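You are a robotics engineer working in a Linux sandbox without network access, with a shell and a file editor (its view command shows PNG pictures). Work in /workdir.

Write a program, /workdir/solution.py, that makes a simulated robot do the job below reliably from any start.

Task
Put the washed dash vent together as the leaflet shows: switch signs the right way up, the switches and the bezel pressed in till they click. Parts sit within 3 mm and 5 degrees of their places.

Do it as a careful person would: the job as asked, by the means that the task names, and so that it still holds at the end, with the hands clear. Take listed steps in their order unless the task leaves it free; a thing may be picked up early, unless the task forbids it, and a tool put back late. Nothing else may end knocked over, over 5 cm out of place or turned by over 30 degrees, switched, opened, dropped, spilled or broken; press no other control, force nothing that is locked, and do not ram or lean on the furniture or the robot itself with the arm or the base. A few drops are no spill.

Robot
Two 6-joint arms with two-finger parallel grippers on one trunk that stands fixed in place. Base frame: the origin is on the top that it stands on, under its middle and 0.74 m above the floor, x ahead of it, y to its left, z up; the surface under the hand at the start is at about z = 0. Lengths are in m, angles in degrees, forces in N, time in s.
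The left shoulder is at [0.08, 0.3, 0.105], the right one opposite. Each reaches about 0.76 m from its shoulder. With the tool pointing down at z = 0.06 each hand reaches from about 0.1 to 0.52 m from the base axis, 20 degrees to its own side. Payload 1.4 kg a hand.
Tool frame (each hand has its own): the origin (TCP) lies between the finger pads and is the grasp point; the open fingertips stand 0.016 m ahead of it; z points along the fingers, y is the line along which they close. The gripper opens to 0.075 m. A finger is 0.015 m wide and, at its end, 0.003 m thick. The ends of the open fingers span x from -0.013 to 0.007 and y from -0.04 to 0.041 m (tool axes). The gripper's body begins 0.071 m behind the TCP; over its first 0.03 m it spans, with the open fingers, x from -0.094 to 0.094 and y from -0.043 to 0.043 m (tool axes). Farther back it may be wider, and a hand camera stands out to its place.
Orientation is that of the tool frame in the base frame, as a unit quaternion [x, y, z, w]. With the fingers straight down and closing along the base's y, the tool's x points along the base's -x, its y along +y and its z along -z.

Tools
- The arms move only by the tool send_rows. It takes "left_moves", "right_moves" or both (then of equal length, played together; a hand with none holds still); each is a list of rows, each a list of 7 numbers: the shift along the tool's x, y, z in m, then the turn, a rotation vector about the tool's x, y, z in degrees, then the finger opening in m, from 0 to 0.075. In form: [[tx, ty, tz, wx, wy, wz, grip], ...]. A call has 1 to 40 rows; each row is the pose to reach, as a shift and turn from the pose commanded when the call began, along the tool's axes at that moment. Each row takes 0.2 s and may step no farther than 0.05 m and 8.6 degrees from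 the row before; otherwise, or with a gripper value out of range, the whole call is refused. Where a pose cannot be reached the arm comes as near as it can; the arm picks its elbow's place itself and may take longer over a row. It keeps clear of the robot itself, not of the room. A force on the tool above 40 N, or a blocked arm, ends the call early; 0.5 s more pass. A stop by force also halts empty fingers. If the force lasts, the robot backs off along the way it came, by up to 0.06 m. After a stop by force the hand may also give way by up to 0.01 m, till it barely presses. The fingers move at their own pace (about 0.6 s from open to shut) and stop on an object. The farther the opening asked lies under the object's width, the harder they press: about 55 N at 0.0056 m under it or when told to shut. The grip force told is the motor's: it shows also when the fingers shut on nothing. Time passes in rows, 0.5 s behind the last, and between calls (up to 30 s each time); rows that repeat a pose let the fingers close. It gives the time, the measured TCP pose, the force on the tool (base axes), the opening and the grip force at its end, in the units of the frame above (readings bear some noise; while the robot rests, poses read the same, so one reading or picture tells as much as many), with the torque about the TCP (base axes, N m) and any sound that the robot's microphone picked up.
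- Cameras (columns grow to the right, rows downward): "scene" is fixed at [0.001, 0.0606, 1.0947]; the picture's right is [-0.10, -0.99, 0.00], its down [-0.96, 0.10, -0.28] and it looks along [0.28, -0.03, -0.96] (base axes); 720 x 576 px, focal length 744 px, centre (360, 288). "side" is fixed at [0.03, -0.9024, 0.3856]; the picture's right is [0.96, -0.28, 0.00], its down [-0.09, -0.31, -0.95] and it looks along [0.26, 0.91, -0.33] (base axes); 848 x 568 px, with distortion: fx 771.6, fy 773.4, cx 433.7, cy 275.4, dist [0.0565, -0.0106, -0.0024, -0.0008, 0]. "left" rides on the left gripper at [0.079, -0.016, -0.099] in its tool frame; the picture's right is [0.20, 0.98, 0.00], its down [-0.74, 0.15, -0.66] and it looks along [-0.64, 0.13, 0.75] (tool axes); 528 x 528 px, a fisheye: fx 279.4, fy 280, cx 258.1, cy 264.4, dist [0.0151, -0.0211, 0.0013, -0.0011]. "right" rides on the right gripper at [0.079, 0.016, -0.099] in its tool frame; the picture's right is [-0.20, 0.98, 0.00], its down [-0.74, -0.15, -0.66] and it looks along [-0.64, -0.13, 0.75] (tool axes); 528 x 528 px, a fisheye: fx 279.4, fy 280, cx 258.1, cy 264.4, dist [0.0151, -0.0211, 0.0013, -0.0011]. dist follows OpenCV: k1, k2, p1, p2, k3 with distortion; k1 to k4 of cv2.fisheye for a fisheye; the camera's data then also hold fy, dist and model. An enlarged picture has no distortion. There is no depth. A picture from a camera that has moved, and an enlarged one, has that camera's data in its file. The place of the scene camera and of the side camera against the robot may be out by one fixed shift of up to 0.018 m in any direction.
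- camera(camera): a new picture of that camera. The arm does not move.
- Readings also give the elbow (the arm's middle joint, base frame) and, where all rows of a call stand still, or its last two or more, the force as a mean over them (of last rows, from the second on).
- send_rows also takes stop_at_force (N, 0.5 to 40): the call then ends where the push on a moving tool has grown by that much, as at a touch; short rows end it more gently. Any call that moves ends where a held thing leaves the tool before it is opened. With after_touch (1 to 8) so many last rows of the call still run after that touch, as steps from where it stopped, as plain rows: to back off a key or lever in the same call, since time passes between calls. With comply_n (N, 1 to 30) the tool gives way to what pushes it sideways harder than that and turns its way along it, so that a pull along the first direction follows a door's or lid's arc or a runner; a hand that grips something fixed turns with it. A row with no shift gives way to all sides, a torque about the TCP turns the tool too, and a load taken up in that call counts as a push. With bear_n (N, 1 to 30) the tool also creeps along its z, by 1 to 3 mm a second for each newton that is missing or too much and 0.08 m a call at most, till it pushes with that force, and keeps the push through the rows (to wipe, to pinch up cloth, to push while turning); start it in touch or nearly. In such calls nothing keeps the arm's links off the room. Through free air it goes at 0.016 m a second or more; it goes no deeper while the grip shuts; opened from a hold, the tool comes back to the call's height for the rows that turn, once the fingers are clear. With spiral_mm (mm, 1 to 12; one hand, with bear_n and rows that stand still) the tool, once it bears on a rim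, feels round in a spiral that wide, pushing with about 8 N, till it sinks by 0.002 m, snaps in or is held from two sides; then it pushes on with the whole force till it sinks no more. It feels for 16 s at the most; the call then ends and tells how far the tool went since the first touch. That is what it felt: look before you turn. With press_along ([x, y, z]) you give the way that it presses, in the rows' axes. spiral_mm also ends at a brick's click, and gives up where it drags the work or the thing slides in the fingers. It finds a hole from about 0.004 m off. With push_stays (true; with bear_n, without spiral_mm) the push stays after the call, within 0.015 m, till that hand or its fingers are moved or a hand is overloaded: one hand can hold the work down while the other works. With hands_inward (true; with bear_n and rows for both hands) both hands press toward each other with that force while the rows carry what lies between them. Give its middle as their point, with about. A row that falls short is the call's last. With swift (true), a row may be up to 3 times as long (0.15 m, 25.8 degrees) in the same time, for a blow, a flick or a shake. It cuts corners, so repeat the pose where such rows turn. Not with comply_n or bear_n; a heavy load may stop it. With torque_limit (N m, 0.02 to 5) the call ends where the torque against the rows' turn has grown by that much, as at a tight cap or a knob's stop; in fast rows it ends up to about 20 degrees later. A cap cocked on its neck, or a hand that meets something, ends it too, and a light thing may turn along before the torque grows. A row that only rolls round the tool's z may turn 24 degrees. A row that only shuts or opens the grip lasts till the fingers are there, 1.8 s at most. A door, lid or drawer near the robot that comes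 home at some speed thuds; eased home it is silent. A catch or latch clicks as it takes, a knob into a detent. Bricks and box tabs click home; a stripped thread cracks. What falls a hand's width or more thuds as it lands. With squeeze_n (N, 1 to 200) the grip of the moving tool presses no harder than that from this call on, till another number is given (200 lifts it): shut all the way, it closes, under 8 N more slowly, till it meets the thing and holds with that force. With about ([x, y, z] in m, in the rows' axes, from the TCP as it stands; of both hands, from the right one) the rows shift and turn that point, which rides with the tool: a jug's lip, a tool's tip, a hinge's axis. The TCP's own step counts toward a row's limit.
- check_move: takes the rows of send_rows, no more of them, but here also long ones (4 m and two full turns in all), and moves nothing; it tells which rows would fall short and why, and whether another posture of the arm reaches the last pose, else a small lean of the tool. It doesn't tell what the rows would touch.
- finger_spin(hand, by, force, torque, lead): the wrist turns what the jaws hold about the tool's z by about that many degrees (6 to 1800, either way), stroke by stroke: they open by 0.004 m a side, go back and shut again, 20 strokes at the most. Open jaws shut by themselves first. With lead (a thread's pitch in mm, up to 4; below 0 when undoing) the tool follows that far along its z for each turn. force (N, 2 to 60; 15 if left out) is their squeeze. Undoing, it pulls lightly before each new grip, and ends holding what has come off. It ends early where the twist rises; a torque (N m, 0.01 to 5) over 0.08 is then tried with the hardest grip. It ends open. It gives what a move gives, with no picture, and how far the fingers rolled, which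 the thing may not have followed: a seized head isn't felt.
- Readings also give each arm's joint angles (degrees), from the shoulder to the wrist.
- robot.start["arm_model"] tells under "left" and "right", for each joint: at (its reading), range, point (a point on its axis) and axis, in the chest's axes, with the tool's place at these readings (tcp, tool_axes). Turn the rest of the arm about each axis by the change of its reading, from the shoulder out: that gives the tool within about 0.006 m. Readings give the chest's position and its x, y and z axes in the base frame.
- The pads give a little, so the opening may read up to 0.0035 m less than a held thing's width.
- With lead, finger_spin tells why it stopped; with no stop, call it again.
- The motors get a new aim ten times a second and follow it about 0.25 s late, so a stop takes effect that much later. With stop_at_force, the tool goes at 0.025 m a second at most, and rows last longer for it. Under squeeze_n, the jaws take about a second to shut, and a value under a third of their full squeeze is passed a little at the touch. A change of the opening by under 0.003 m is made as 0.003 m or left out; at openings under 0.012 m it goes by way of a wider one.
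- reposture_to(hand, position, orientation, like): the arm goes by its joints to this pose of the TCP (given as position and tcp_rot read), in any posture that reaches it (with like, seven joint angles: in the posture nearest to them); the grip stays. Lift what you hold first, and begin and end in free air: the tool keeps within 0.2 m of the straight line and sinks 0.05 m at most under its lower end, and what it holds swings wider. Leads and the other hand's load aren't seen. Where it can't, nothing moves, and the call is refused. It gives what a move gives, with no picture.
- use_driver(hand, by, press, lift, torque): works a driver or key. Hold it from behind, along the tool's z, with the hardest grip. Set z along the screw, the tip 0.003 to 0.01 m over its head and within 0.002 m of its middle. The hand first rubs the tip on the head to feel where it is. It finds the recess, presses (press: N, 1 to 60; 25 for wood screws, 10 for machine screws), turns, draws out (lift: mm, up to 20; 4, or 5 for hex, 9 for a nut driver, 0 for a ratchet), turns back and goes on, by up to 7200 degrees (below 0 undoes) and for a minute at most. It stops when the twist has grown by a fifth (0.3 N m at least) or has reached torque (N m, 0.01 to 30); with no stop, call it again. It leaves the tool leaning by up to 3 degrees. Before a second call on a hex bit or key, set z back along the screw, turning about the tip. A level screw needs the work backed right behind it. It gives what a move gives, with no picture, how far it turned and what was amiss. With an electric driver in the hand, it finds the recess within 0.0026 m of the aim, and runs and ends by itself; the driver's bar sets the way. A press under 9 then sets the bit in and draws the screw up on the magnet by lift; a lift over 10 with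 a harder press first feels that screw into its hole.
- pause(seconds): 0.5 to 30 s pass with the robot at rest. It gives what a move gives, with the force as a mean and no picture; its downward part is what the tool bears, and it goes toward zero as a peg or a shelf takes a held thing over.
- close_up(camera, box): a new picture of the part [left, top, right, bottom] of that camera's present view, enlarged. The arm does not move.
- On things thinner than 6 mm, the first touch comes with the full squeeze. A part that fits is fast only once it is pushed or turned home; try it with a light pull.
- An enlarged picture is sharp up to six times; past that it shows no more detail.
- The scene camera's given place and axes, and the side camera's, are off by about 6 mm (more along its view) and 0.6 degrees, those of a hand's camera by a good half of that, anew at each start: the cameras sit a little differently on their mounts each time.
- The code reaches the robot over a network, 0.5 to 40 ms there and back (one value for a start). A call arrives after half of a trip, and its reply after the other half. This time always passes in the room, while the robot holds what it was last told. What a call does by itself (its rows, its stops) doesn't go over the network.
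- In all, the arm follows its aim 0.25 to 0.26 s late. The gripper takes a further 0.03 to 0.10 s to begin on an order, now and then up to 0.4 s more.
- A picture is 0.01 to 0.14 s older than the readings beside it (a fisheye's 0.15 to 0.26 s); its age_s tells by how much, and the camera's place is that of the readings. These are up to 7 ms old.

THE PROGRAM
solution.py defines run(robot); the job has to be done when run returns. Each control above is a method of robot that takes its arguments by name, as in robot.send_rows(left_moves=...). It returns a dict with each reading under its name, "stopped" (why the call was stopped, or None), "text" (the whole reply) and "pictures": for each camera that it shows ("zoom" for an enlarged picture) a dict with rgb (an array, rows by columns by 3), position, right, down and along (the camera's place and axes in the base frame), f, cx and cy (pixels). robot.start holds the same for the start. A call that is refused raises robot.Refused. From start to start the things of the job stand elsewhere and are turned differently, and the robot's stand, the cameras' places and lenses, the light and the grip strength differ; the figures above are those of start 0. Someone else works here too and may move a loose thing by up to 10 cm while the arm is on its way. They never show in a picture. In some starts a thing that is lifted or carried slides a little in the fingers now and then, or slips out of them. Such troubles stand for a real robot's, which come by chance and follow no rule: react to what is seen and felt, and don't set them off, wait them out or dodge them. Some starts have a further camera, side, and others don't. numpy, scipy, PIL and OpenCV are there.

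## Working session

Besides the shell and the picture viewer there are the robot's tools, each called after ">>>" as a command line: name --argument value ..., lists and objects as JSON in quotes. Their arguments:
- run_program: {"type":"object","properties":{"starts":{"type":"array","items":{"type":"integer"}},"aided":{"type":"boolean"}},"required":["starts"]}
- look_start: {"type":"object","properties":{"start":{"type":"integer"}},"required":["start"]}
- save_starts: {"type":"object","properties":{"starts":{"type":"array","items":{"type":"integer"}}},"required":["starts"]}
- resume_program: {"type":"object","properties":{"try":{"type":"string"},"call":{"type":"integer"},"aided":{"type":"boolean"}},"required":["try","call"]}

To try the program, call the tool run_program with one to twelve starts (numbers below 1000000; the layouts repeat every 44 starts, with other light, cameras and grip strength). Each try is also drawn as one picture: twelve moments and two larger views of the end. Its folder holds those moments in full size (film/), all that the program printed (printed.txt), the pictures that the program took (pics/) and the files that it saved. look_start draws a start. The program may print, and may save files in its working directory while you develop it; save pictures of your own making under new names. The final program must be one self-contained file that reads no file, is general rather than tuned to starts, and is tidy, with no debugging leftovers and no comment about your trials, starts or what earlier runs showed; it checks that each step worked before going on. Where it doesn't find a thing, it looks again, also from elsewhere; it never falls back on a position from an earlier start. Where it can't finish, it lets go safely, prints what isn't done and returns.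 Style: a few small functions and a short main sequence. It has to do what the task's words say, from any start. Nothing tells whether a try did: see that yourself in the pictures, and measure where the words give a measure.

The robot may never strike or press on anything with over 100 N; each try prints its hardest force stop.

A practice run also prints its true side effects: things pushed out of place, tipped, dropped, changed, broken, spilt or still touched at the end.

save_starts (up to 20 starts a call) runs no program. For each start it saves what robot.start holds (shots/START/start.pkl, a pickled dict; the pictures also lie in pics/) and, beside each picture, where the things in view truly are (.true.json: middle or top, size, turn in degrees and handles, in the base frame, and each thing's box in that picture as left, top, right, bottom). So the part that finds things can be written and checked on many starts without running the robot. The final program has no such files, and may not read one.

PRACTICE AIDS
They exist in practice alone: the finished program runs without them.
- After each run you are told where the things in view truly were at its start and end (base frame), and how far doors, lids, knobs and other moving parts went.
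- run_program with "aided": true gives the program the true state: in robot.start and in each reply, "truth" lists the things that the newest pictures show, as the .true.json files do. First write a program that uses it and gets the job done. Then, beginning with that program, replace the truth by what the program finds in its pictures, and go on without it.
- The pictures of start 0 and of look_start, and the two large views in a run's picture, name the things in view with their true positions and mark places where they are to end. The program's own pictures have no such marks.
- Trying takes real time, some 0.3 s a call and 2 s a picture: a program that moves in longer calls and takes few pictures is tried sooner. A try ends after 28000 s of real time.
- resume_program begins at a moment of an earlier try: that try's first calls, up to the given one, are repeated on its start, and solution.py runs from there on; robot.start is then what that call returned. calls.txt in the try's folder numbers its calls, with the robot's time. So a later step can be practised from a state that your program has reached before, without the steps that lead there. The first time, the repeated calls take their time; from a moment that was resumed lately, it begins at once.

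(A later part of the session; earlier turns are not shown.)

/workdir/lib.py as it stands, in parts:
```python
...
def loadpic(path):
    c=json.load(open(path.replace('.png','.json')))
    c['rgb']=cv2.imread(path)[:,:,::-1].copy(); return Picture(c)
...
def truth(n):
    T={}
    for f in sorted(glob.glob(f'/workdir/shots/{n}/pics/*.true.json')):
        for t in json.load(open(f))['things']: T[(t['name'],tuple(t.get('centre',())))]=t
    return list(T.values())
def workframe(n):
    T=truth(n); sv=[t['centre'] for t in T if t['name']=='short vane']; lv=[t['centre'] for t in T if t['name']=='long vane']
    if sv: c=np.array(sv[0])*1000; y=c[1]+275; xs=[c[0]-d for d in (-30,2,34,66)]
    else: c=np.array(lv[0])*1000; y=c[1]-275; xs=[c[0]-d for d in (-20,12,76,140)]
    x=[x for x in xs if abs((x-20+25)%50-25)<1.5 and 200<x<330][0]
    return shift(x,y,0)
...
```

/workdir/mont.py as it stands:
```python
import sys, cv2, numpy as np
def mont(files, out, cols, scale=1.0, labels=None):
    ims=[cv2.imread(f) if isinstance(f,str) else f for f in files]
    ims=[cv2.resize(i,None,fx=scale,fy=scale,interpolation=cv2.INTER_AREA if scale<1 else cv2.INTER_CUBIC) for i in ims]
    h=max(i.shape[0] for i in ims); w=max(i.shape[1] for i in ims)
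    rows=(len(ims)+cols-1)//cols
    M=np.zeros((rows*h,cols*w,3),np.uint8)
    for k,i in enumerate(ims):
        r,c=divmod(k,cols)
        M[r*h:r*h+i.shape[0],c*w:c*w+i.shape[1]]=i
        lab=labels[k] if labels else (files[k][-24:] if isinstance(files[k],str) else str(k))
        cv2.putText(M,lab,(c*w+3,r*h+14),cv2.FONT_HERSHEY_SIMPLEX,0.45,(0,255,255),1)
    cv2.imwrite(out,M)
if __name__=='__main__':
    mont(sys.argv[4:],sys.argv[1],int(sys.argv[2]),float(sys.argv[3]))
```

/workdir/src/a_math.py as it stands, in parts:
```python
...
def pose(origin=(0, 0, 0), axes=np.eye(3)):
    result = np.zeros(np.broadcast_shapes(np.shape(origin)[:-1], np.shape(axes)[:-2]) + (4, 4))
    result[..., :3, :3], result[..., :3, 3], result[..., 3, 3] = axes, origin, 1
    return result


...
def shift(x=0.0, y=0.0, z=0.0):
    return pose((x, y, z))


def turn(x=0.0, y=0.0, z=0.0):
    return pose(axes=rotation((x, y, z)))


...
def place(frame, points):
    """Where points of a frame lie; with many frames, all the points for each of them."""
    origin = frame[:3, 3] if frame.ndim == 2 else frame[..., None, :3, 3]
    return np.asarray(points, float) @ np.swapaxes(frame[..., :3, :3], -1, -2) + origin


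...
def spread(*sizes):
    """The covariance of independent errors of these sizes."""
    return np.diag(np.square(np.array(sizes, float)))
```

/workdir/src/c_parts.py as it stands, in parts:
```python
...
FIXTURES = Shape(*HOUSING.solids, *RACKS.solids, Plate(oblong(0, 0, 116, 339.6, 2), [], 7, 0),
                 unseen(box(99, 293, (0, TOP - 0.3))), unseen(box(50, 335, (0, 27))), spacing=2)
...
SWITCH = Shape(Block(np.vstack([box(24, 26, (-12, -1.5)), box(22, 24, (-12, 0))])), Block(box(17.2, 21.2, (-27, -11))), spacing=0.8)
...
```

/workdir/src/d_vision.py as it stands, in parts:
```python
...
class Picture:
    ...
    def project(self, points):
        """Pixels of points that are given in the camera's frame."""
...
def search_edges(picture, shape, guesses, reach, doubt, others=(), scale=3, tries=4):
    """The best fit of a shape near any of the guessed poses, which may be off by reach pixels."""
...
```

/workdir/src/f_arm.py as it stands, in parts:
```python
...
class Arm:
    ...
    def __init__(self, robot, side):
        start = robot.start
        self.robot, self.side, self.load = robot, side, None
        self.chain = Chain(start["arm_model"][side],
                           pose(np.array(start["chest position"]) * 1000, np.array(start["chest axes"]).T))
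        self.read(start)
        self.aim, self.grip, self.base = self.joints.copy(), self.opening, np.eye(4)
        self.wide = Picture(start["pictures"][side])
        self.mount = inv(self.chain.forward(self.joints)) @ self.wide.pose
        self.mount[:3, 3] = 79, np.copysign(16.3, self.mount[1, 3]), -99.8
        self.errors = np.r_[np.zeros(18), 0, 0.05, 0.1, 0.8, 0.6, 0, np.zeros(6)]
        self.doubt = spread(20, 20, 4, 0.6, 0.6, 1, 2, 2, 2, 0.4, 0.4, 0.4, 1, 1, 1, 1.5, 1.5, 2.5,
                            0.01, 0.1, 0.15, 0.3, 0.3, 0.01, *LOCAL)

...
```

>>> run_program --starts '[8,14,16,20,21,30,12,19,2,31]'

```text
start 8: the program ran to its end; ended at 11 s after 11 calls; force stops 0; side effects: none; picture: runs/015_start8/film.png
truly, at the start (base frame, m): short vane middle [0.24, -0.245, 0.016], turned -90.0 degrees; short vane middle [0.272, -0.245, 0.016], turned -90.0 degrees; short vane middle [0.304, -0.245, 0.016], turned -90.0 degrees; short vane middle [0.336, -0.245, 0.016], turned -90.0 degrees; long vane middle [0.25, 0.305, 0.017], turned -90.0 degrees; long vane middle [0.282, 0.305, 0.017], turned -90.0 degrees; long vane middle [0.346, 0.305, 0.017], turned -90.0 degrees; long vane middle [0.41, 0.305, 0.017], turned -90.0 degrees; slider vane middle [0.449, 0.405, 0.004], turned 121.0 degrees; slider vane middle [0.147, 0.183, 0.004], turned -150.0 degrees; vent thumbwheel middle [0.478, -0.279, 0.015], turned -68.0 degrees; vent thumbwheel middle [0.215, -0.154, 0.011], turned -87.0 degrees; hazard switch middle [0.495, -0.157, 0.014], turned -62.0 degrees; demister switch middle [0.569, -0.291, 0.014], turned 89.0 degrees; lock switch middle [0.369, -0.152, 0.014], turned 82.0 degrees; vent bezel middle [0.408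, 0.08, 0.009], turned -88.0 degrees
truly, at the end (base frame, m): short vane middle [0.24, -0.245, 0.016], turned -90.0 degrees; short vane middle [0.272, -0.245, 0.016], turned -90.0 degrees; short vane middle [0.304, -0.245, 0.016], turned -90.0 degrees; short vane middle [0.336, -0.245, 0.016], turned -90.0 degrees; long vane middle [0.25, 0.305, 0.017], turned -90.0 degrees; long vane middle [0.282, 0.305, 0.017], turned -90.0 degrees; long vane middle [0.346, 0.305, 0.017], turned -90.0 degrees; long vane middle [0.41, 0.305, 0.017], turned -90.0 degrees; slider vane middle [0.449, 0.405, 0.004], turned 121.0 degrees; slider vane middle [0.147, 0.183, 0.004], turned -150.0 degrees; vent thumbwheel middle [0.478, -0.279, 0.015], turned -68.0 degrees; vent thumbwheel middle [0.215, -0.154, 0.011], turned -87.0 degrees; hazard switch middle [0.495, -0.157, 0.014], turned -62.0 degrees; demister switch middle [0.569, -0.291, 0.014], turned 89.0 degrees; lock switch middle [0.369, -0.152, 0.014], turned 82.0 degrees; vent bezel middle [0.408, 0.08, 0.009], turned -88.0 degrees

start 14: the program ran to its end; ended at 11 s after 11 calls; force stops 0; side effects: none; picture: runs/015_start14/film.png
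truly, at the start (base frame, m): short vane middle [0.24, -0.345, 0.016], turned -90.0 degrees; short vane middle [0.272, -0.345, 0.016], turned -90.0 degrees; short vane middle [0.304, -0.345, 0.016], turned -90.0 degrees; short vane middle [0.336, -0.345, 0.016], turned -90.0 degrees; long vane middle [0.25, 0.205, 0.017], turned -90.0 degrees; long vane middle [0.282, 0.205, 0.017], turned -90.0 degrees; long vane middle [0.346, 0.205, 0.017], turned -90.0 degrees; long vane middle [0.41, 0.205, 0.017], turned -90.0 degrees; slider vane middle [0.49, 0.221, 0.004], turned -83.0 degrees; slider vane middle [0.147, 0.141, 0.004], turned -67.0 degrees; vent thumbwheel middle [0.196, -0.156, 0.015], turned 138.0 degrees; vent thumbwheel middle [0.32, -0.462, 0.015], turned -41.0 degrees; hazard switch middle [0.435, -0.345, 0.016], turned -90.0 degrees; demister switch middle [0.547, -0.401, 0.014], turned -164.0 degrees; lock switch middle [0.489, -0.293, 0.011], turned -110.0 degrees; vent bezel middle [0.425, -0.052, 0.009], turned 94.0 degrees
truly, at the end (base frame, m): short vane middle [0.24, -0.345, 0.016], turned -90.0 degrees; short vane middle [0.272, -0.345, 0.016], turned -90.0 degrees; short vane middle [0.304, -0.345, 0.016], turned -90.0 degrees; short vane middle [0.336, -0.345, 0.016], turned -90.0 degrees; long vane middle [0.25, 0.205, 0.017], turned -90.0 degrees; long vane middle [0.282, 0.205, 0.017], turned -90.0 degrees; long vane middle [0.346, 0.205, 0.017], turned -90.0 degrees; long vane middle [0.41, 0.205, 0.017], turned -90.0 degrees; slider vane middle [0.49, 0.221, 0.004], turned -83.0 degrees; slider vane middle [0.147, 0.141, 0.004], turned -67.0 degrees; vent thumbwheel middle [0.196, -0.156, 0.015], turned 138.0 degrees; vent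 thumbwheel middle [0.32, -0.462, 0.015], turned -41.0 degrees; hazard switch middle [0.435, -0.345, 0.016], turned -90.0 degrees; demister switch middle [0.547, -0.401, 0.014], turned -164.0 degrees; lock switch middle [0.489, -0.293, 0.011], turned -110.0 degrees; vent bezel middle [0.425, -0.052, 0.009], turned 94.0 degrees

start 16: the program crashed; ended at 0 s after 1 calls; force stops 0; side effects: none; picture: runs/015_start16/film.png
truly, at the start (base frame, m): short vane middle [0.19, -0.345, 0.016], turned -90.0 degrees; short vane middle [0.222, -0.345, 0.016], turned -90.0 degrees; short vane middle [0.254, -0.345, 0.016], turned -90.0 degrees; short vane middle [0.286, -0.345, 0.016], turned -90.0 degrees; long vane middle [0.2, 0.205, 0.017], turned -90.0 degrees; long vane middle [0.232, 0.205, 0.017], turned -90.0 degrees; long vane middle [0.296, 0.205, 0.017], turned -90.0 degrees; long vane middle [0.36, 0.205, 0.017], turned -90.0 degrees; slider vane middle [0.146, 0.185, 0.017], turned 51.0 degrees; slider vane middle [0.446, 0.093, 0.004], turned 172.0 degrees; vent thumbwheel middle [0.251, -0.251, 0.018], turned -163.0 degrees; vent thumbwheel middle [0.102, -0.067, 0.015], turned -88.0 degrees; hazard switch middle [0.465, -0.317, 0.014], turned 164.0 degrees; demister switch middle [0.488, -0.422, 0.014], turned 109.0 degrees; lock switch middle [0.385, -0.293, 0.016], turned -90.0 degrees; vent bezel middle [0.411, -0.103, 0.009], turned -83.0 degrees
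truly, at the end (base frame, m): short vane middle [0.19, -0.345, 0.016], turned -90.0 degrees; short vane middle [0.222, -0.345, 0.016], turned -90.0 degrees; short vane middle [0.254, -0.345, 0.016], turned -90.0 degrees; short vane middle [0.286, -0.345, 0.016], turned -90.0 degrees; long vane middle [0.2, 0.205, 0.017], turned -90.0 degrees; long vane middle [0.232, 0.205, 0.017], turned -90.0 degrees; long vane middle [0.296, 0.205, 0.017], turned -90.0 degrees; long vane middle [0.36, 0.205, 0.017], turned -90.0 degrees; slider vane middle [0.146, 0.185, 0.017], turned 51.0 degrees; slider vane middle [0.446, 0.093, 0.004], turned 172.0 degrees; vent thumbwheel middle [0.251, -0.251, 0.018], turned -163.0 degrees; vent thumbwheel middle [0.102, -0.067, 0.015], turned -88.0 degrees; hazard switch middle [0.465, -0.317, 0.014], turned 164.0 degrees; demister switch middle [0.488, -0.422, 0.014], turned 109.0 degrees; lock switch middle [0.385, -0.293, 0.016], turned -90.0 degrees; vent bezel middle [0.411, -0.103, 0.009], turned -83.0 degrees
Traceback (most recent call last):
  File "solution.py", line 741, in run
    a.travel([q,p])
    ~~~~~~~~^^^^^^^
  File "solution.py", line 644, in travel
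    stopped = self.send(self.spaced([self.aim, *stops], longest))
  File "solution.py", line 623, in send
    self.read(self.robot.send_rows(**{self.side + "_moves": self.rows(piece)}, **options))
              ~~~~~~~~~~~~~~~~~~~~^^^^^^^^^^^^^^^^^^^^^^^^^^^^^^^^^^^^^^^^^^^^^^^^^^^^^^^
Refused: 0.0751 is not a number from 0 to 0.075

start 20: the program ran to its end; ended at 11 s after 11 calls; force stops 0; side effects: none; picture: runs/015_start20/film.png
truly, at the start (base frame, m): short vane middle [0.24, -0.345, 0.016], turned -90.0 degrees; short vane middle [0.272, -0.345, 0.016], turned -90.0 degrees; short vane middle [0.304, -0.345, 0.016], turned -90.0 degrees; short vane middle [0.336, -0.345, 0.016], turned -90.0 degrees; long vane middle [0.25, 0.205, 0.017], turned -90.0 degrees; long vane middle [0.282, 0.205, 0.017], turned -90.0 degrees; long vane middle [0.346, 0.205, 0.017], turned -90.0 degrees; long vane middle [0.41, 0.205, 0.017], turned -90.0 degrees; slider vane middle [0.136, 0.131, 0.016], turned 30.0 degrees; slider vane middle [0.486, 0.143, 0.004], turned -155.0 degrees; vent thumbwheel middle [0.388, -0.245, 0.015], turned -18.0 degrees; vent thumbwheel middle [0.202, -0.36, 0.015], turned 99.0 degrees; hazard switch middle [0.496, -0.339, 0.014], turned -109.0 degrees; demister switch middle [0.468, -0.521, 0.014], turned -166.0 degrees; lock switch middle [0.505, -0.254, 0.014], turned 127.0 degrees; vent bezel middle [0.434, -0.066, 0.009], turned -89.0 degrees
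truly, at the end (base frame, m): short vane middle [0.24, -0.345, 0.016], turned -90.0 degrees; short vane middle [0.272, -0.345, 0.016], turned -90.0 degrees; short vane middle [0.304, -0.345, 0.016], turned -90.0 degrees; short vane middle [0.336, -0.345, 0.016], turned -90.0 degrees; long vane middle [0.25, 0.205, 0.017], turned -90.0 degrees; long vane middle [0.282, 0.205, 0.017], turned -90.0 degrees; long vane middle [0.346, 0.205, 0.017], turned -90.0 degrees; long vane middle [0.41, 0.205, 0.017], turned -90.0 degrees; slider vane middle [0.136, 0.131, 0.016], turned 30.0 degrees; slider vane middle [0.486, 0.143, 0.004], turned -155.0 degrees; vent thumbwheel middle [0.388, -0.245, 0.015], turned -18.0 degrees; vent thumbwheel middle [0.202, -0.36, 0.015], turned 99.0 degrees; hazard switch middle [0.496, -0.339, 0.014], turned -109.0 degrees; demister switch middle [0.468, -0.521, 0.014], turned -166.0 degrees; lock switch middle [0.505, -0.254, 0.014], turned 127.0 degrees; vent bezel middle [0.434, -0.066, 0.009], turned -89.0 degrees

start 21: the program ran to its end; ended at 11 s after 11 calls; force stops 0; side effects: none; picture: runs/015_start21/film.png
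truly, at the start (base frame, m): short vane middle [0.24, -0.245, 0.016], turned -90.0 degrees; short vane middle [0.272, -0.245, 0.016], turned -90.0 degrees; short vane middle [0.304, -0.245, 0.016], turned -90.0 degrees; short vane middle [0.336, -0.245, 0.016], turned -90.0 degrees; long vane middle [0.25, 0.305, 0.017], turned -90.0 degrees; long vane middle [0.282, 0.305, 0.017], turned -90.0 degrees; long vane middle [0.346, 0.305, 0.017], turned -90.0 degrees; long vane middle [0.41, 0.305, 0.017], turned -90.0 degrees; slider vane middle [0.252, 0.405, 0.004], turned -28.0 degrees; slider vane middle [0.18, 0.135, 0.006], turned -122.0 degrees; vent thumbwheel middle [0.105, -0.122, 0.015], turned 160.0 degrees; vent thumbwheel middle [0.497, -0.051, 0.015], turned 132.0 degrees; hazard switch middle [0.505, -0.169, 0.014], turned 148.0 degrees; demister switch middle [0.305, -0.405, 0.014], turned 9.0 degrees; lock switch middle [0.358, -0.152, 0.014], turned -104.0 degrees; vent bezel middle [0.405, 0.034, 0.009], turned -91.0 degrees
truly, at the end (base frame, m): short vane middle [0.24, -0.245, 0.016], turned -90.0 degrees; short vane middle [0.272, -0.245, 0.016], turned -90.0 degrees; short vane middle [0.304, -0.245, 0.016], turned -90.0 degrees; short vane middle [0.336, -0.245, 0.016], turned -90.0 degrees; long vane middle [0.25, 0.305, 0.017], turned -90.0 degrees; long vane middle [0.282, 0.305, 0.017], turned -90.0 degrees; long vane middle [0.346, 0.305, 0.017], turned -90.0 degrees; long vane middle [0.41, 0.305, 0.017], turned -90.0 degrees; slider vane middle [0.252, 0.405, 0.004], turned -28.0 degrees; slider vane middle [0.18, 0.135, 0.006], turned -122.0 degrees; vent thumbwheel middle [0.105, -0.122, 0.015], turned 160.0 degrees; vent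 thumbwheel middle [0.497, -0.051, 0.015], turned 132.0 degrees; hazard switch middle [0.505, -0.169, 0.014], turned 148.0 degrees; demister switch middle [0.305, -0.405, 0.014], turned 9.0 degrees; lock switch middle [0.358, -0.152, 0.014], turned -104.0 degrees; vent bezel middle [0.405, 0.034, 0.009], turned -91.0 degrees

start 30: the program ran to its end; ended at 11 s after 11 calls; force stops 0; side effects: none; picture: runs/015_start30/film.png
truly, at the start (base frame, m): short vane middle [0.24, -0.245, 0.016], turned -90.0 degrees; short vane middle [0.272, -0.245, 0.016], turned -90.0 degrees; short vane middle [0.304, -0.245, 0.016], turned -90.0 degrees; short vane middle [0.336, -0.245, 0.016], turned -90.0 degrees; long vane middle [0.25, 0.305, 0.017], turned -90.0 degrees; long vane middle [0.282, 0.305, 0.017], turned -90.0 degrees; long vane middle [0.346, 0.305, 0.017], turned -90.0 degrees; long vane middle [0.41, 0.305, 0.017], turned -90.0 degrees; slider vane middle [0.207, 0.214, 0.007], turned 12.0 degrees; slider vane middle [0.206, 0.419, 0.004], turned -17.0 degrees; vent thumbwheel middle [0.19, -0.355, 0.015], turned -102.0 degrees; vent thumbwheel middle [0.139, -0.153, 0.015], turned 80.0 degrees; hazard switch middle [0.536, -0.207, 0.014], turned -117.0 degrees; demister switch middle [0.585, -0.192, 0.014], turned -118.0 degrees; lock switch middle [0.392, -0.132, 0.014], turned 77.0 degrees; vent bezel middle [0.411, 0.068, 0.009], turned -91.0 degrees
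truly, at the end (base frame, m): short vane middle [0.24, -0.245, 0.016], turned -90.0 degrees; short vane middle [0.272, -0.245, 0.016], turned -90.0 degrees; short vane middle [0.304, -0.245, 0.016], turned -90.0 degrees; short vane middle [0.336, -0.245, 0.016], turned -90.0 degrees; long vane middle [0.25, 0.305, 0.017], turned -90.0 degrees; long vane middle [0.282, 0.305, 0.017], turned -90.0 degrees; long vane middle [0.346, 0.305, 0.017], turned -90.0 degrees; long vane middle [0.41, 0.305, 0.017], turned -90.0 degrees; slider vane middle [0.207, 0.214, 0.007], turned 12.0 degrees; slider vane middle [0.206, 0.419, 0.004], turned -17.0 degrees; vent thumbwheel middle [0.19, -0.355, 0.015], turned -102.0 degrees; vent thumbwheel middle [0.139, -0.153, 0.015], turned 80.0 degrees; hazard switch middle [0.536, -0.207, 0.014], turned -117.0 degrees; demister switch middle [0.585, -0.192, 0.014], turned -118.0 degrees; lock switch middle [0.392, -0.132, 0.014], turned 77.0 degrees; vent bezel middle [0.411, 0.068, 0.009], turned -91.0 degrees

start 12: the program ran to its end; ended at 11 s after 11 calls; force stops 0; side effects: none; picture: runs/015_start12/film.png
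truly, at the start (base frame, m): short vane middle [0.24, -0.145, 0.016], turned -90.0 degrees; short vane middle [0.272, -0.145, 0.016], turned -90.0 degrees; short vane middle [0.304, -0.145, 0.016], turned -90.0 degrees; short vane middle [0.336, -0.145, 0.016], turned -90.0 degrees; long vane middle [0.25, 0.405, 0.017], turned -90.0 degrees; long vane middle [0.282, 0.405, 0.017], turned -90.0 degrees; long vane middle [0.346, 0.405, 0.017], turned -90.0 degrees; long vane middle [0.41, 0.405, 0.017], turned -90.0 degrees; slider vane middle [0.14, 0.459, 0.004], turned 63.0 degrees; slider vane middle [0.526, 0.221, 0.004], turned 89.0 degrees; vent thumbwheel middle [0.203, 0.053, 0.015], turned 161.0 degrees; vent thumbwheel middle [0.34, 0.027, 0.015], turned 0.0 degrees; hazard switch middle [0.503, -0.117, 0.014], turned 2.0 degrees; demister switch middle [0.427, -0.242, 0.014], turned -74.0 degrees; lock switch middle [0.42, -0.033, 0.014], turned -48.0 degrees; vent bezel middle [0.438, 0.163, 0.009], turned -83.0 degrees
truly, at the end (base frame, m): short vane middle [0.24, -0.145, 0.016], turned -90.0 degrees; short vane middle [0.272, -0.145, 0.016], turned -90.0 degrees; short vane middle [0.304, -0.145, 0.016], turned -90.0 degrees; short vane middle [0.336, -0.145, 0.016], turned -90.0 degrees; long vane middle [0.25, 0.405, 0.017], turned -90.0 degrees; long vane middle [0.282, 0.405, 0.017], turned -90.0 degrees; long vane middle [0.346, 0.405, 0.017], turned -90.0 degrees; long vane middle [0.41, 0.405, 0.017], turned -90.0 degrees; slider vane middle [0.14, 0.459, 0.004], turned 63.0 degrees; slider vane middle [0.526, 0.221, 0.004], turned 89.0 degrees; vent thumbwheel middle [0.203, 0.053, 0.015], turned 161.0 degrees; vent thumbwheel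 middle [0.34, 0.027, 0.015], turned 0.0 degrees; hazard switch middle [0.503, -0.117, 0.014], turned 2.0 degrees; demister switch middle [0.427, -0.242, 0.014], turned -74.0 degrees; lock switch middle [0.42, -0.033, 0.014], turned -48.0 degrees; vent bezel middle [0.438, 0.163, 0.009], turned -83.0 degrees

start 19: the program ran to its end; ended at 11 s after 11 calls; force stops 0; side effects: none; picture: runs/015_start19/film.png
truly, at the start (base frame, m): short vane middle [0.24, -0.245, 0.016], turned -90.0 degrees; short vane middle [0.272, -0.245, 0.016], turned -90.0 degrees; short vane middle [0.304, -0.245, 0.016], turned -90.0 degrees; short vane middle [0.336, -0.245, 0.016], turned -90.0 degrees; long vane middle [0.25, 0.305, 0.017], turned -90.0 degrees; long vane middle [0.282, 0.305, 0.017], turned -90.0 degrees; long vane middle [0.346, 0.305, 0.017], turned -90.0 degrees; long vane middle [0.41, 0.305, 0.017], turned -90.0 degrees; slider vane middle [0.396, 0.217, 0.004], turned 0.0 degrees; slider vane middle [0.068, 0.134, 0.004], turned 74.0 degrees; vent thumbwheel middle [0.385, -0.22, 0.019], turned -90.0 degrees; vent thumbwheel middle [0.286, -0.373, 0.015], turned -5.0 degrees; hazard switch middle [0.565, -0.216, 0.014], turned -154.0 degrees; demister switch middle [0.54, -0.275, 0.014], turned 176.0 degrees; lock switch middle [0.513, -0.193, 0.014], turned -145.0 degrees; vent bezel middle [0.428, 0.024, 0.009], turned -95.0 degrees
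truly, at the end (base frame, m): short vane middle [0.24, -0.245, 0.016], turned -90.0 degrees; short vane middle [0.272, -0.245, 0.016], turned -90.0 degrees; short vane middle [0.304, -0.245, 0.016], turned -90.0 degrees; short vane middle [0.336, -0.245, 0.016], turned -90.0 degrees; long vane middle [0.25, 0.305, 0.017], turned -90.0 degrees; long vane middle [0.282, 0.305, 0.017], turned -90.0 degrees; long vane middle [0.346, 0.305, 0.017], turned -90.0 degrees; long vane middle [0.41, 0.305, 0.017], turned -90.0 degrees; slider vane middle [0.396, 0.217, 0.004], turned 0.0 degrees; slider vane middle [0.068, 0.134, 0.004], turned 74.0 degrees; vent thumbwheel middle [0.385, -0.22, 0.019], turned -90.0 degrees; vent thumbwheel middle [0.286, -0.373, 0.015], turned -5.0 degrees; hazard switch middle [0.565, -0.216, 0.014], turned -154.0 degrees; demister switch middle [0.54, -0.275, 0.014], turned 176.0 degrees; lock switch middle [0.513, -0.193, 0.014], turned -145.0 degrees; vent bezel middle [0.428, 0.024, 0.009], turned -95.0 degrees

start 2: the program ran to its end; ended at 11 s after 11 calls; force stops 0; side effects: none; picture: runs/015_start2/film.png
truly, at the start (base frame, m): short vane middle [0.19, -0.395, 0.016], turned -90.0 degrees; short vane middle [0.222, -0.395, 0.016], turned -90.0 degrees; short vane middle [0.254, -0.395, 0.016], turned -90.0 degrees; short vane middle [0.286, -0.395, 0.016], turned -90.0 degrees; long vane middle [0.2, 0.155, 0.017], turned -90.0 degrees; long vane middle [0.232, 0.155, 0.017], turned -90.0 degrees; long vane middle [0.296, 0.155, 0.017], turned -90.0 degrees; long vane middle [0.36, 0.155, 0.017], turned -90.0 degrees; slider vane middle [0.447, 0.211, 0.004], turned -20.0 degrees; slider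 vane middle [0.416, 0.101, 0.004], turned 49.0 degrees; vent thumbwheel middle [0.441, -0.308, 0.015], turned -135.0 degrees; vent thumbwheel middle [0.483, -0.192, 0.015], turned -2.0 degrees; hazard switch middle [0.385, -0.395, 0.016], turned -90.0 degrees; demister switch middle [0.549, -0.448, 0.014], turned -73.0 degrees; lock switch middle [0.547, -0.358, 0.014], turned 25.0 degrees; vent bezel middle [0.37, -0.12, 0.009], turned -90.0 degrees
truly, at the end (base frame, m): short vane middle [0.19, -0.395, 0.016], turned -90.0 degrees; short vane middle [0.222, -0.395, 0.016], turned -90.0 degrees; short vane middle [0.254, -0.395, 0.016], turned -90.0 degrees; short vane middle [0.286, -0.395, 0.016], turned -90.0 degrees; long vane middle [0.2, 0.155, 0.017], turned -90.0 degrees; long vane middle [0.232, 0.155, 0.017], turned -90.0 degrees; long vane middle [0.296, 0.155, 0.017], turned -90.0 degrees; long vane middle [0.36, 0.155, 0.017], turned -90.0 degrees; slider vane middle [0.447, 0.211, 0.004], turned -20.0 degrees; slider vane middle [0.416, 0.101, 0.004], turned 49.0 degrees; vent thumbwheel middle [0.441, -0.308, 0.015], turned -135.0 degrees; vent thumbwheel middle [0.483, -0.192, 0.015], turned -2.0 degrees; hazard switch middle [0.385, -0.395, 0.016], turned -90.0 degrees; demister switch middle [0.549, -0.448, 0.014], turned -73.0 degrees; lock switch middle [0.547, -0.358, 0.014], turned 25.0 degrees; vent bezel middle [0.37, -0.12, 0.009], turned -90.0 degrees

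start 31: the program ran to its end; ended at 11 s after 11 calls; force stops 0; side effects: none; picture: runs/015_start31/film.png
truly, at the start (base frame, m): short vane middle [0.24, -0.445, 0.016], turned -90.0 degrees; short vane middle [0.272, -0.445, 0.016], turned -90.0 degrees; short vane middle [0.304, -0.445, 0.016], turned -90.0 degrees; short vane middle [0.336, -0.445, 0.016], turned -90.0 degrees; long vane middle [0.25, 0.105, 0.017], turned -90.0 degrees; long vane middle [0.282, 0.105, 0.017], turned -90.0 degrees; long vane middle [0.346, 0.105, 0.017], turned -90.0 degrees; long vane middle [0.41, 0.105, 0.017], turned -90.0 degrees; slider vane middle [0.377, 0.223, 0.004], turned 25.0 degrees; slider vane middle [0.154, 0.055, 0.004], turned -156.0 degrees; vent thumbwheel middle [0.349, -0.593, 0.015], turned 113.0 degrees; vent thumbwheel middle [0.096, -0.519, 0.015], turned -118.0 degrees; hazard switch middle [0.585, -0.344, 0.014], turned 112.0 degrees; demister switch middle [0.64, -0.381, 0.014], turned -85.0 degrees; lock switch middle [0.531, -0.382, 0.014], turned 52.0 degrees; vent bezel middle [0.414, -0.188, 0.009], turned -88.0 degrees
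truly, at the end (base frame, m): short vane middle [0.24, -0.445, 0.016], turned -90.0 degrees; short vane middle [0.272, -0.445, 0.016], turned -90.0 degrees; short vane middle [0.304, -0.445, 0.016], turned -90.0 degrees; short vane middle [0.336, -0.445, 0.016], turned -90.0 degrees; long vane middle [0.25, 0.105, 0.017], turned -90.0 degrees; long vane middle [0.282, 0.105, 0.017], turned -90.0 degrees; long vane middle [0.346, 0.105, 0.017], turned -90.0 degrees; long vane middle [0.41, 0.105, 0.017], turned -90.0 degrees; slider vane middle [0.377, 0.223, 0.004], turned 25.0 degrees; slider vane middle [0.154, 0.055, 0.004], turned -156.0 degrees; vent thumbwheel middle [0.349, -0.593, 0.015], turned 113.0 degrees; vent thumbwheel middle [0.096, -0.519, 0.015], turned -118.0 degrees; hazard switch middle [0.585, -0.344, 0.014], turned 112.0 degrees; demister switch middle [0.64, -0.381, 0.014], turned -85.0 degrees; lock switch middle [0.531, -0.382, 0.014], turned 52.0 degrees; vent bezel middle [0.414, -0.188, 0.009], turned -88.0 degrees
```

```bash
cd /workdir; sed -i 's/self.joints.copy(), self.opening, np.eye(4)/self.joints.copy(), 75.0, np.eye(4)/' src/f_arm.py; ls runs/015_start8/pics | grep png | tr '\n' ' '; cat runs/015_start8/log.txt; python mont.py v/a.png 3 0.9 runs/015_start{8,14,20,21,12,31}/pics/003_scene.png
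```

```text
000_left.png 000_right.png 000_scene.png 000_side.png 004_scene.png 005_zoom.png 006_zoom.png 007_zoom.png 008_zoom.png 009_zoom.png 010_zoom.png 011_zoom.png 012_zoom.png [[   0.5    -0.82   -0.28 -372.41]
 [  -0.72   -0.57    0.4   481.73]
 [  -0.49    0.     -0.87  227.97]
 [   0.      0.      0.      1.  ]]
[[   0.5     0.82   -0.28 -373.7 ]
 [   0.72   -0.57   -0.4  -548.24]
 [  -0.49    0.     -0.87  227.99]
 [   0.      0.      0.      1.  ]][ WARN:0@0.012] global loadsave.cpp:275 findDecoder imread_('runs/015_start8/pics/003_scene.png'): can't open/read file: check file path/integrity
[ WARN:0@0.012] global loadsave.cpp:275 findDecoder imread_('runs/015_start14/pics/003_scene.png'): can't open/read file: check file path/integrity
[ WARN:0@0.012] global loadsave.cpp:275 findDecoder imread_('runs/015_start20/pics/003_scene.png'): can't open/read file: check file path/integrity
[ WARN:0@0.012] global loadsave.cpp:275 findDecoder imread_('runs/015_start21/pics/003_scene.png'): can't open/read file: check file path/integrity
[ WARN:0@0.012] global loadsave.cpp:275 findDecoder imread_('runs/015_start12/pics/003_scene.png'): can't open/read file: check file path/integrity
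[ WARN:0@0.012] global loadsave.cpp:275 findDecoder imread_('runs/015_start31/pics/003_scene.png'): can't open/read file: check file path/integrity
Traceback (most recent call last):
  File "/workdir/mont.py", line 15, in <module>
    mont(sys.argv[4:],sys.argv[1],int(sys.argv[2]),float(sys.argv[3]))
    ~~~~^^^^^^^^^^^^^^^^^^^^^^^^^^^^^^^^^^^^^^^^^^^^^^^^^^^^^^^^^^^^^^
  File "/workdir/mont.py", line 4, in mont
    ims=[cv2.resize(i,None,fx=scale,fy=scale,interpolation=cv2.INTER_AREA if scale<1 else cv2.INTER_CUBIC) for i in ims]
         ~~~~~~~~~~^^^^^^^^^^^^^^^^^^^^^^^^^^^^^^^^^^^^^^^^^^^^^^^^^^^^^^^^^^^^^^^^^^^^^^^^^^^^^^^^^^^^^^^
cv2.error: OpenCV(4.12.0) /io/opencv/modules/imgproc/src/resize.cpp:4208: error: (-215:Assertion failed) !ssize.empty() in function 'resize'
```

View /workdir/v/a.png

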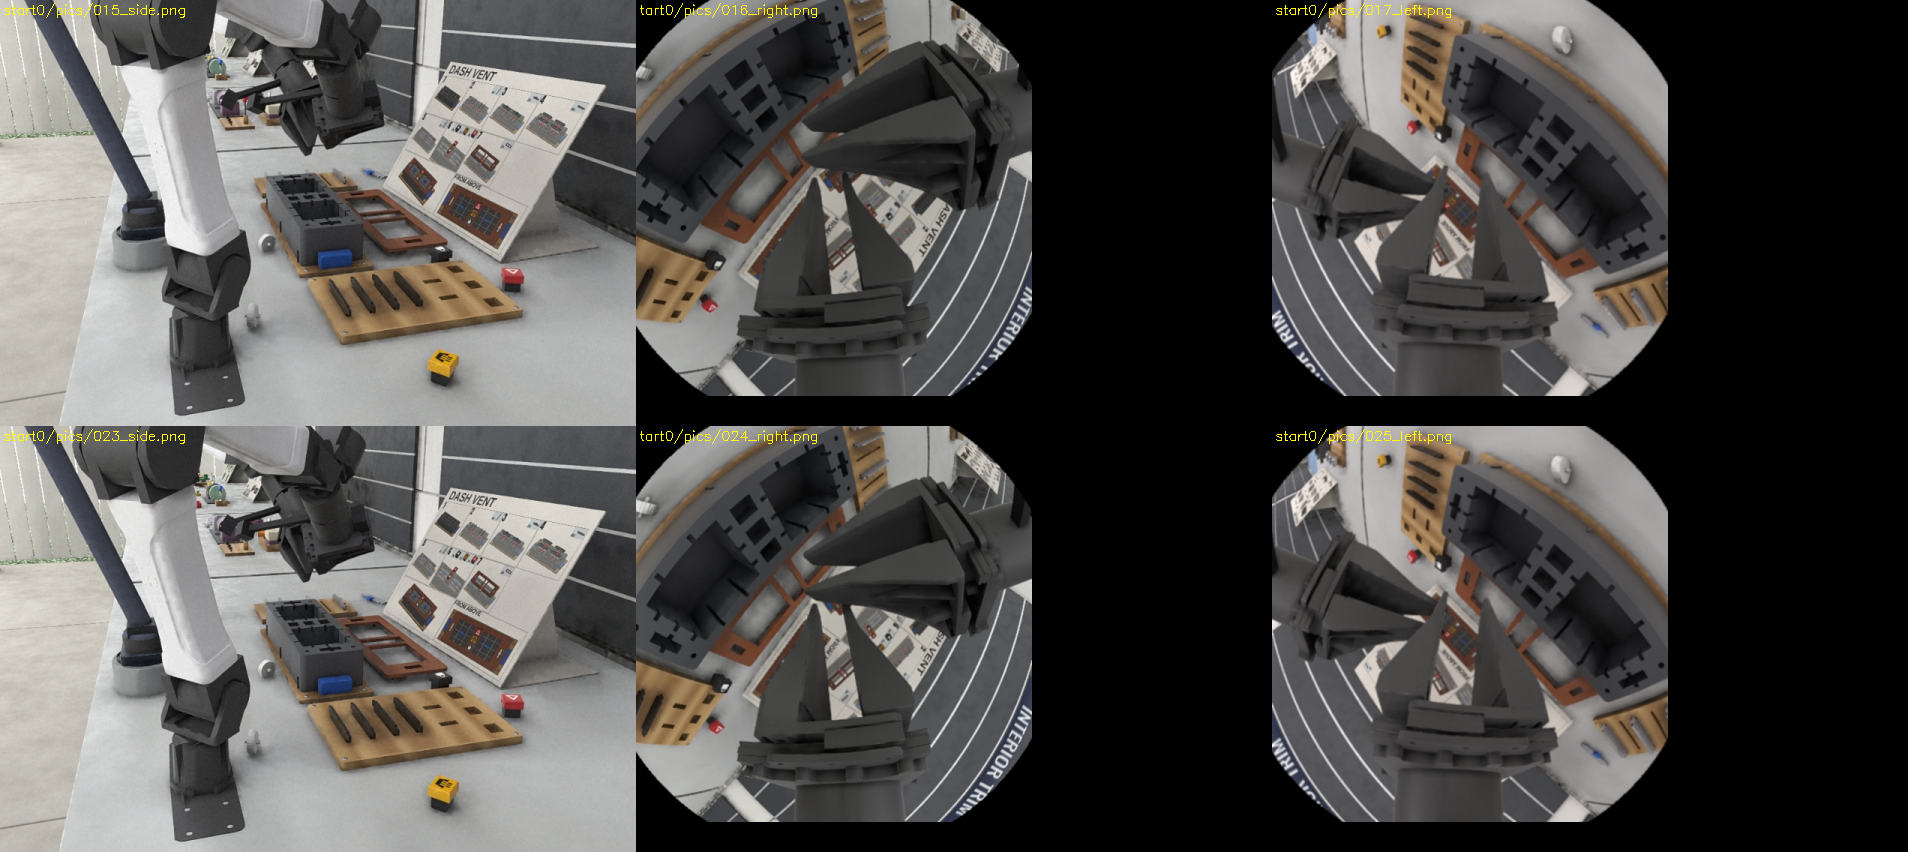

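```bash
cd /workdir; python mont.py v/a.png 3 0.85 runs/015_start{8,14,20,21,12,31}/pics/004_scene.png; python - <<'E'
from lib import *
ims=[]
for n in (8,14,20,21,12,30,31):
    for k in range(5,12): ims.append(cv2.imread(f'runs/015_start{n}/pics/{k:03d}_zoom.png')[108:468,180:540])
mont(ims,'v/b.png',7,0.6,['']*99)
E
```

```text
(no output)
```

View /workdir/v/a.png

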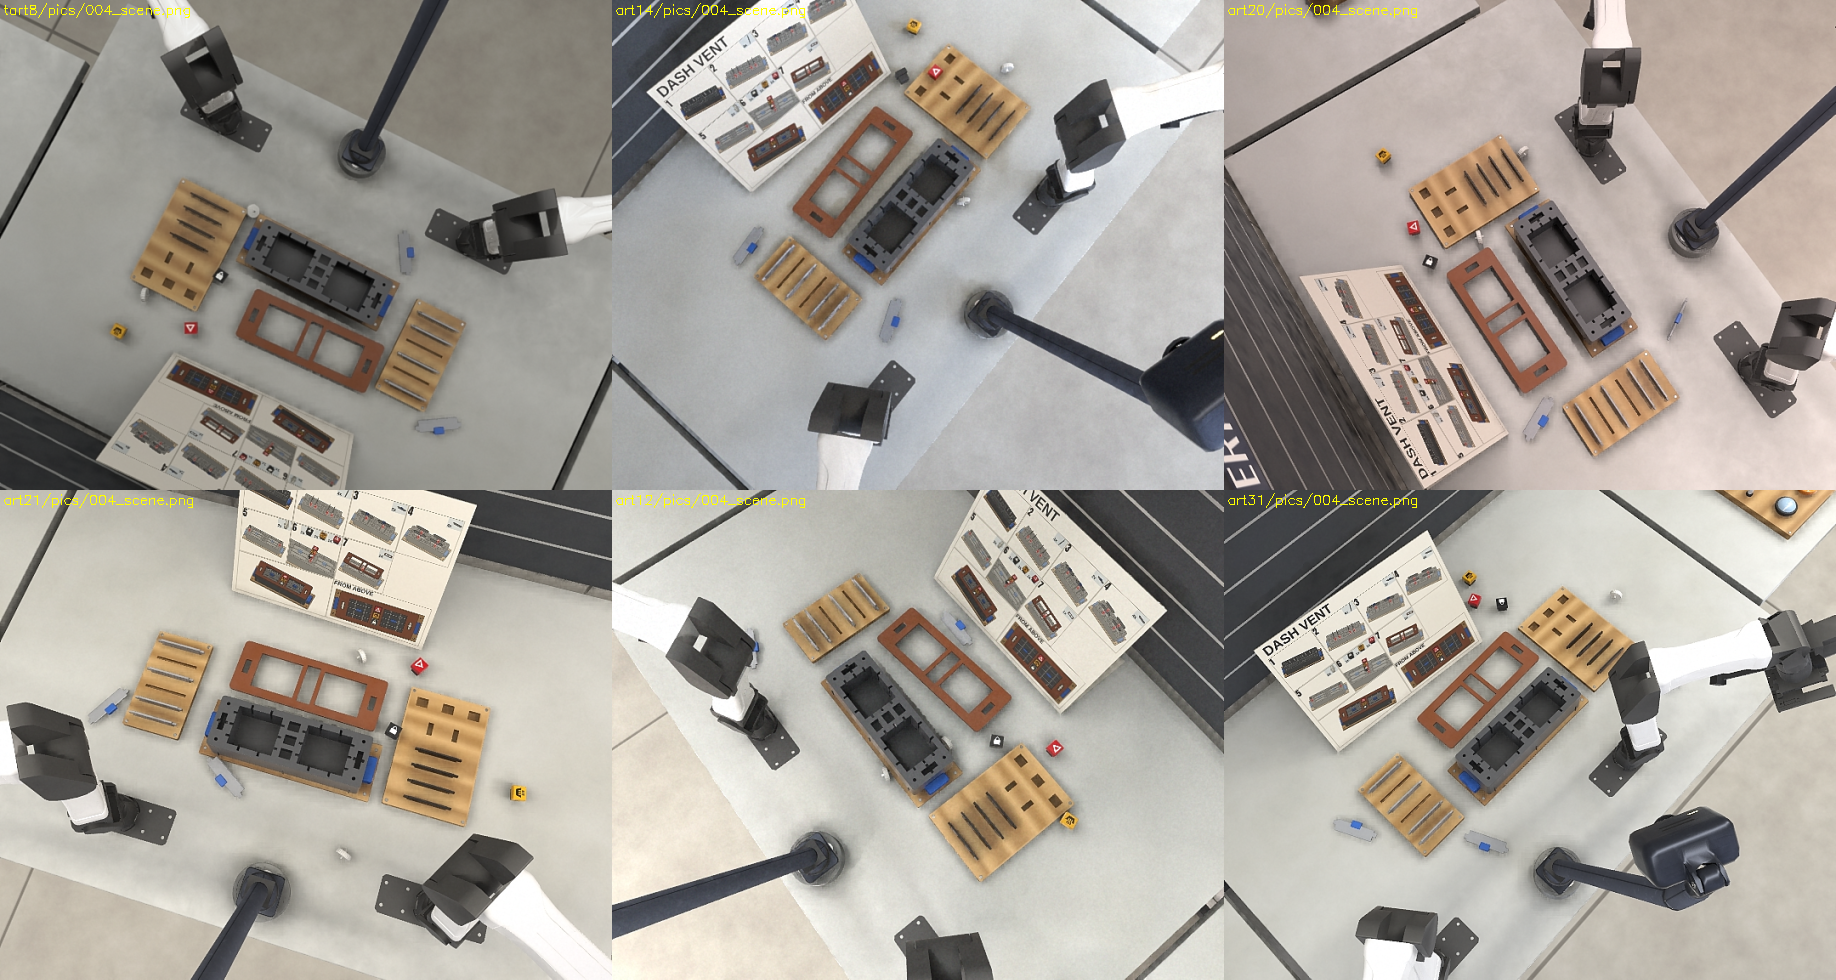

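View /workdir/v/b.png

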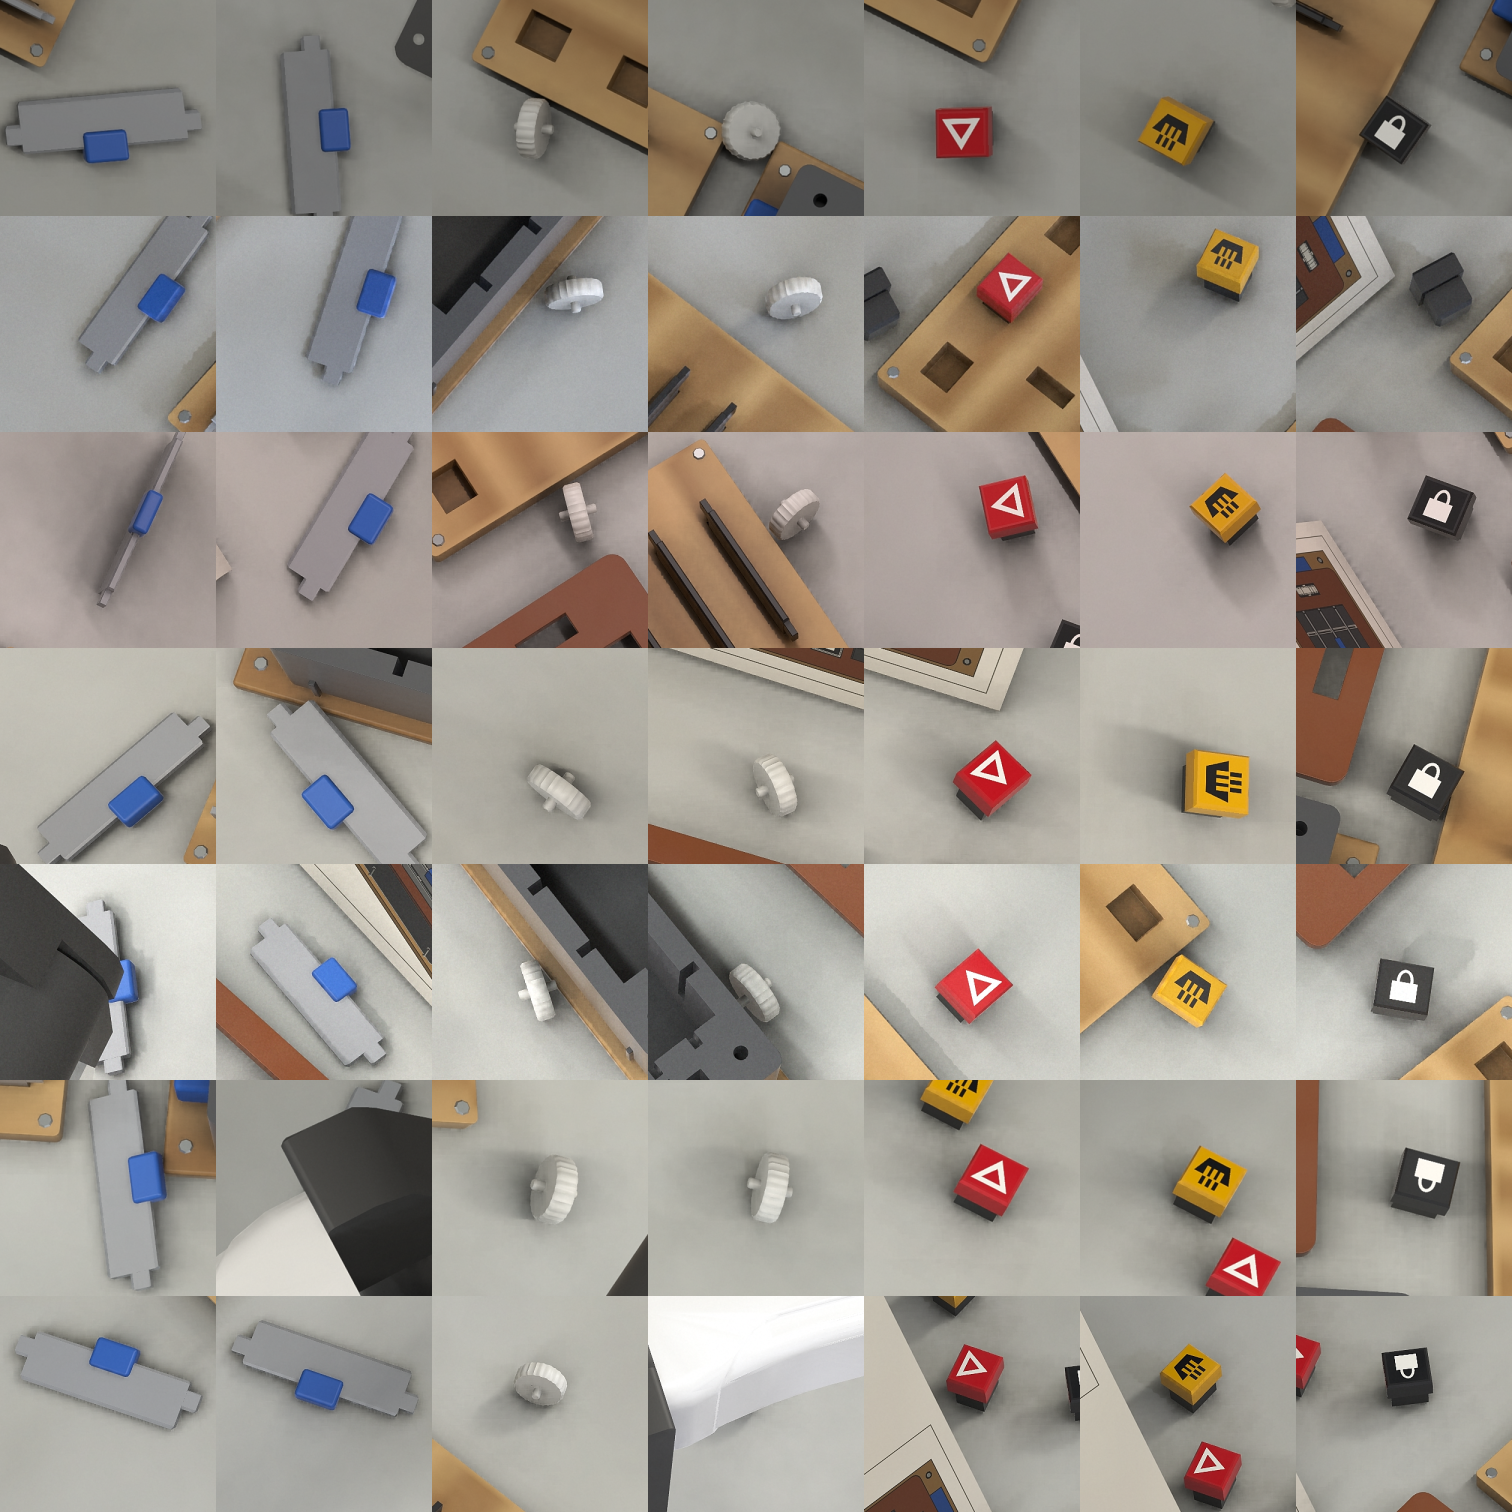

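```bash
cd /workdir; cat >> lib.py <<'E'
def find_work(pic):
    guesses=[inv(pic.pose)@shift(x,y,0) for x in (220,300) for y in range(-200,201,80)]
    return search_edges(pic,FIXTURES,guesses,0.065*pic.focal[0],spread(100,100,15,1,1,3),scale=2,tries=6)
def loose(n): return [t for t in truth(n) if 'centre' in t and t['name'] not in('short vane','long vane','vent bezel')]
E
cat > t21.py <<'E'
from lib import *
views={}
for n in (8,14,20,21,12,30,31,19,2):
    d=f'runs/015_start{n}/pics/'; wide=loadpic(d+'004_scene.png'); F=wide.pose@find_work(wide).frame@inv(workframe(n))
    for k,t in enumerate(loose(n)):
        if 'switch' not in t['name'] or t['tilt']: continue
        p=loadpic(d+'%03d_zoom.png'%(5+k)); c=np.array(t['centre'])*1000
        g=inv(p.pose)@F@shift(*c)@shift(z=14)@turn(z=t['yaw']+90)
        f=search_edges(p,SWITCH,[g],12,spread(3,3,.3,.3,.3,1),scale=2)
        views.setdefault(t['name'],[]).append([p,f.frame,()])
pickle.dump({k:[v[1] for v in vs] for k,vs in views.items()},open('sw.pkl','wb'))
ims=[]
for name,vs in views.items():
    A,B=np.meshgrid(np.arange(15,-15,-.05),np.arange(15,-15,-.05))
    acc=[cv2.remap(p.rgb[:,:,::-1].copy(),*np.moveaxis(p.project(place(F,np.dstack([B,A,0*A]))).astype(np.float32),-1,0),cv2.INTER_CUBIC) for p,F,_ in vs]
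    im=np.mean(acc,axis=0).astype(np.uint8); o=im.copy()
    for t in range(-14,15,2):
        k=int((15-t)*20); o[:,k]=o[k]=(255,255,0) if t else (0,255,0); cv2.putText(im,str(t),(k-8,12),0,.35,(0,0,0)); cv2.putText(im,str(t),(0,k+4),0,.35,(0,0,0))
    ims.append(cv2.addWeighted(im,.7,o,.3,0))
mont(ims,'v/a.png',3,1,['']*3)
E
python t21.py
```

```text
(no output)
```

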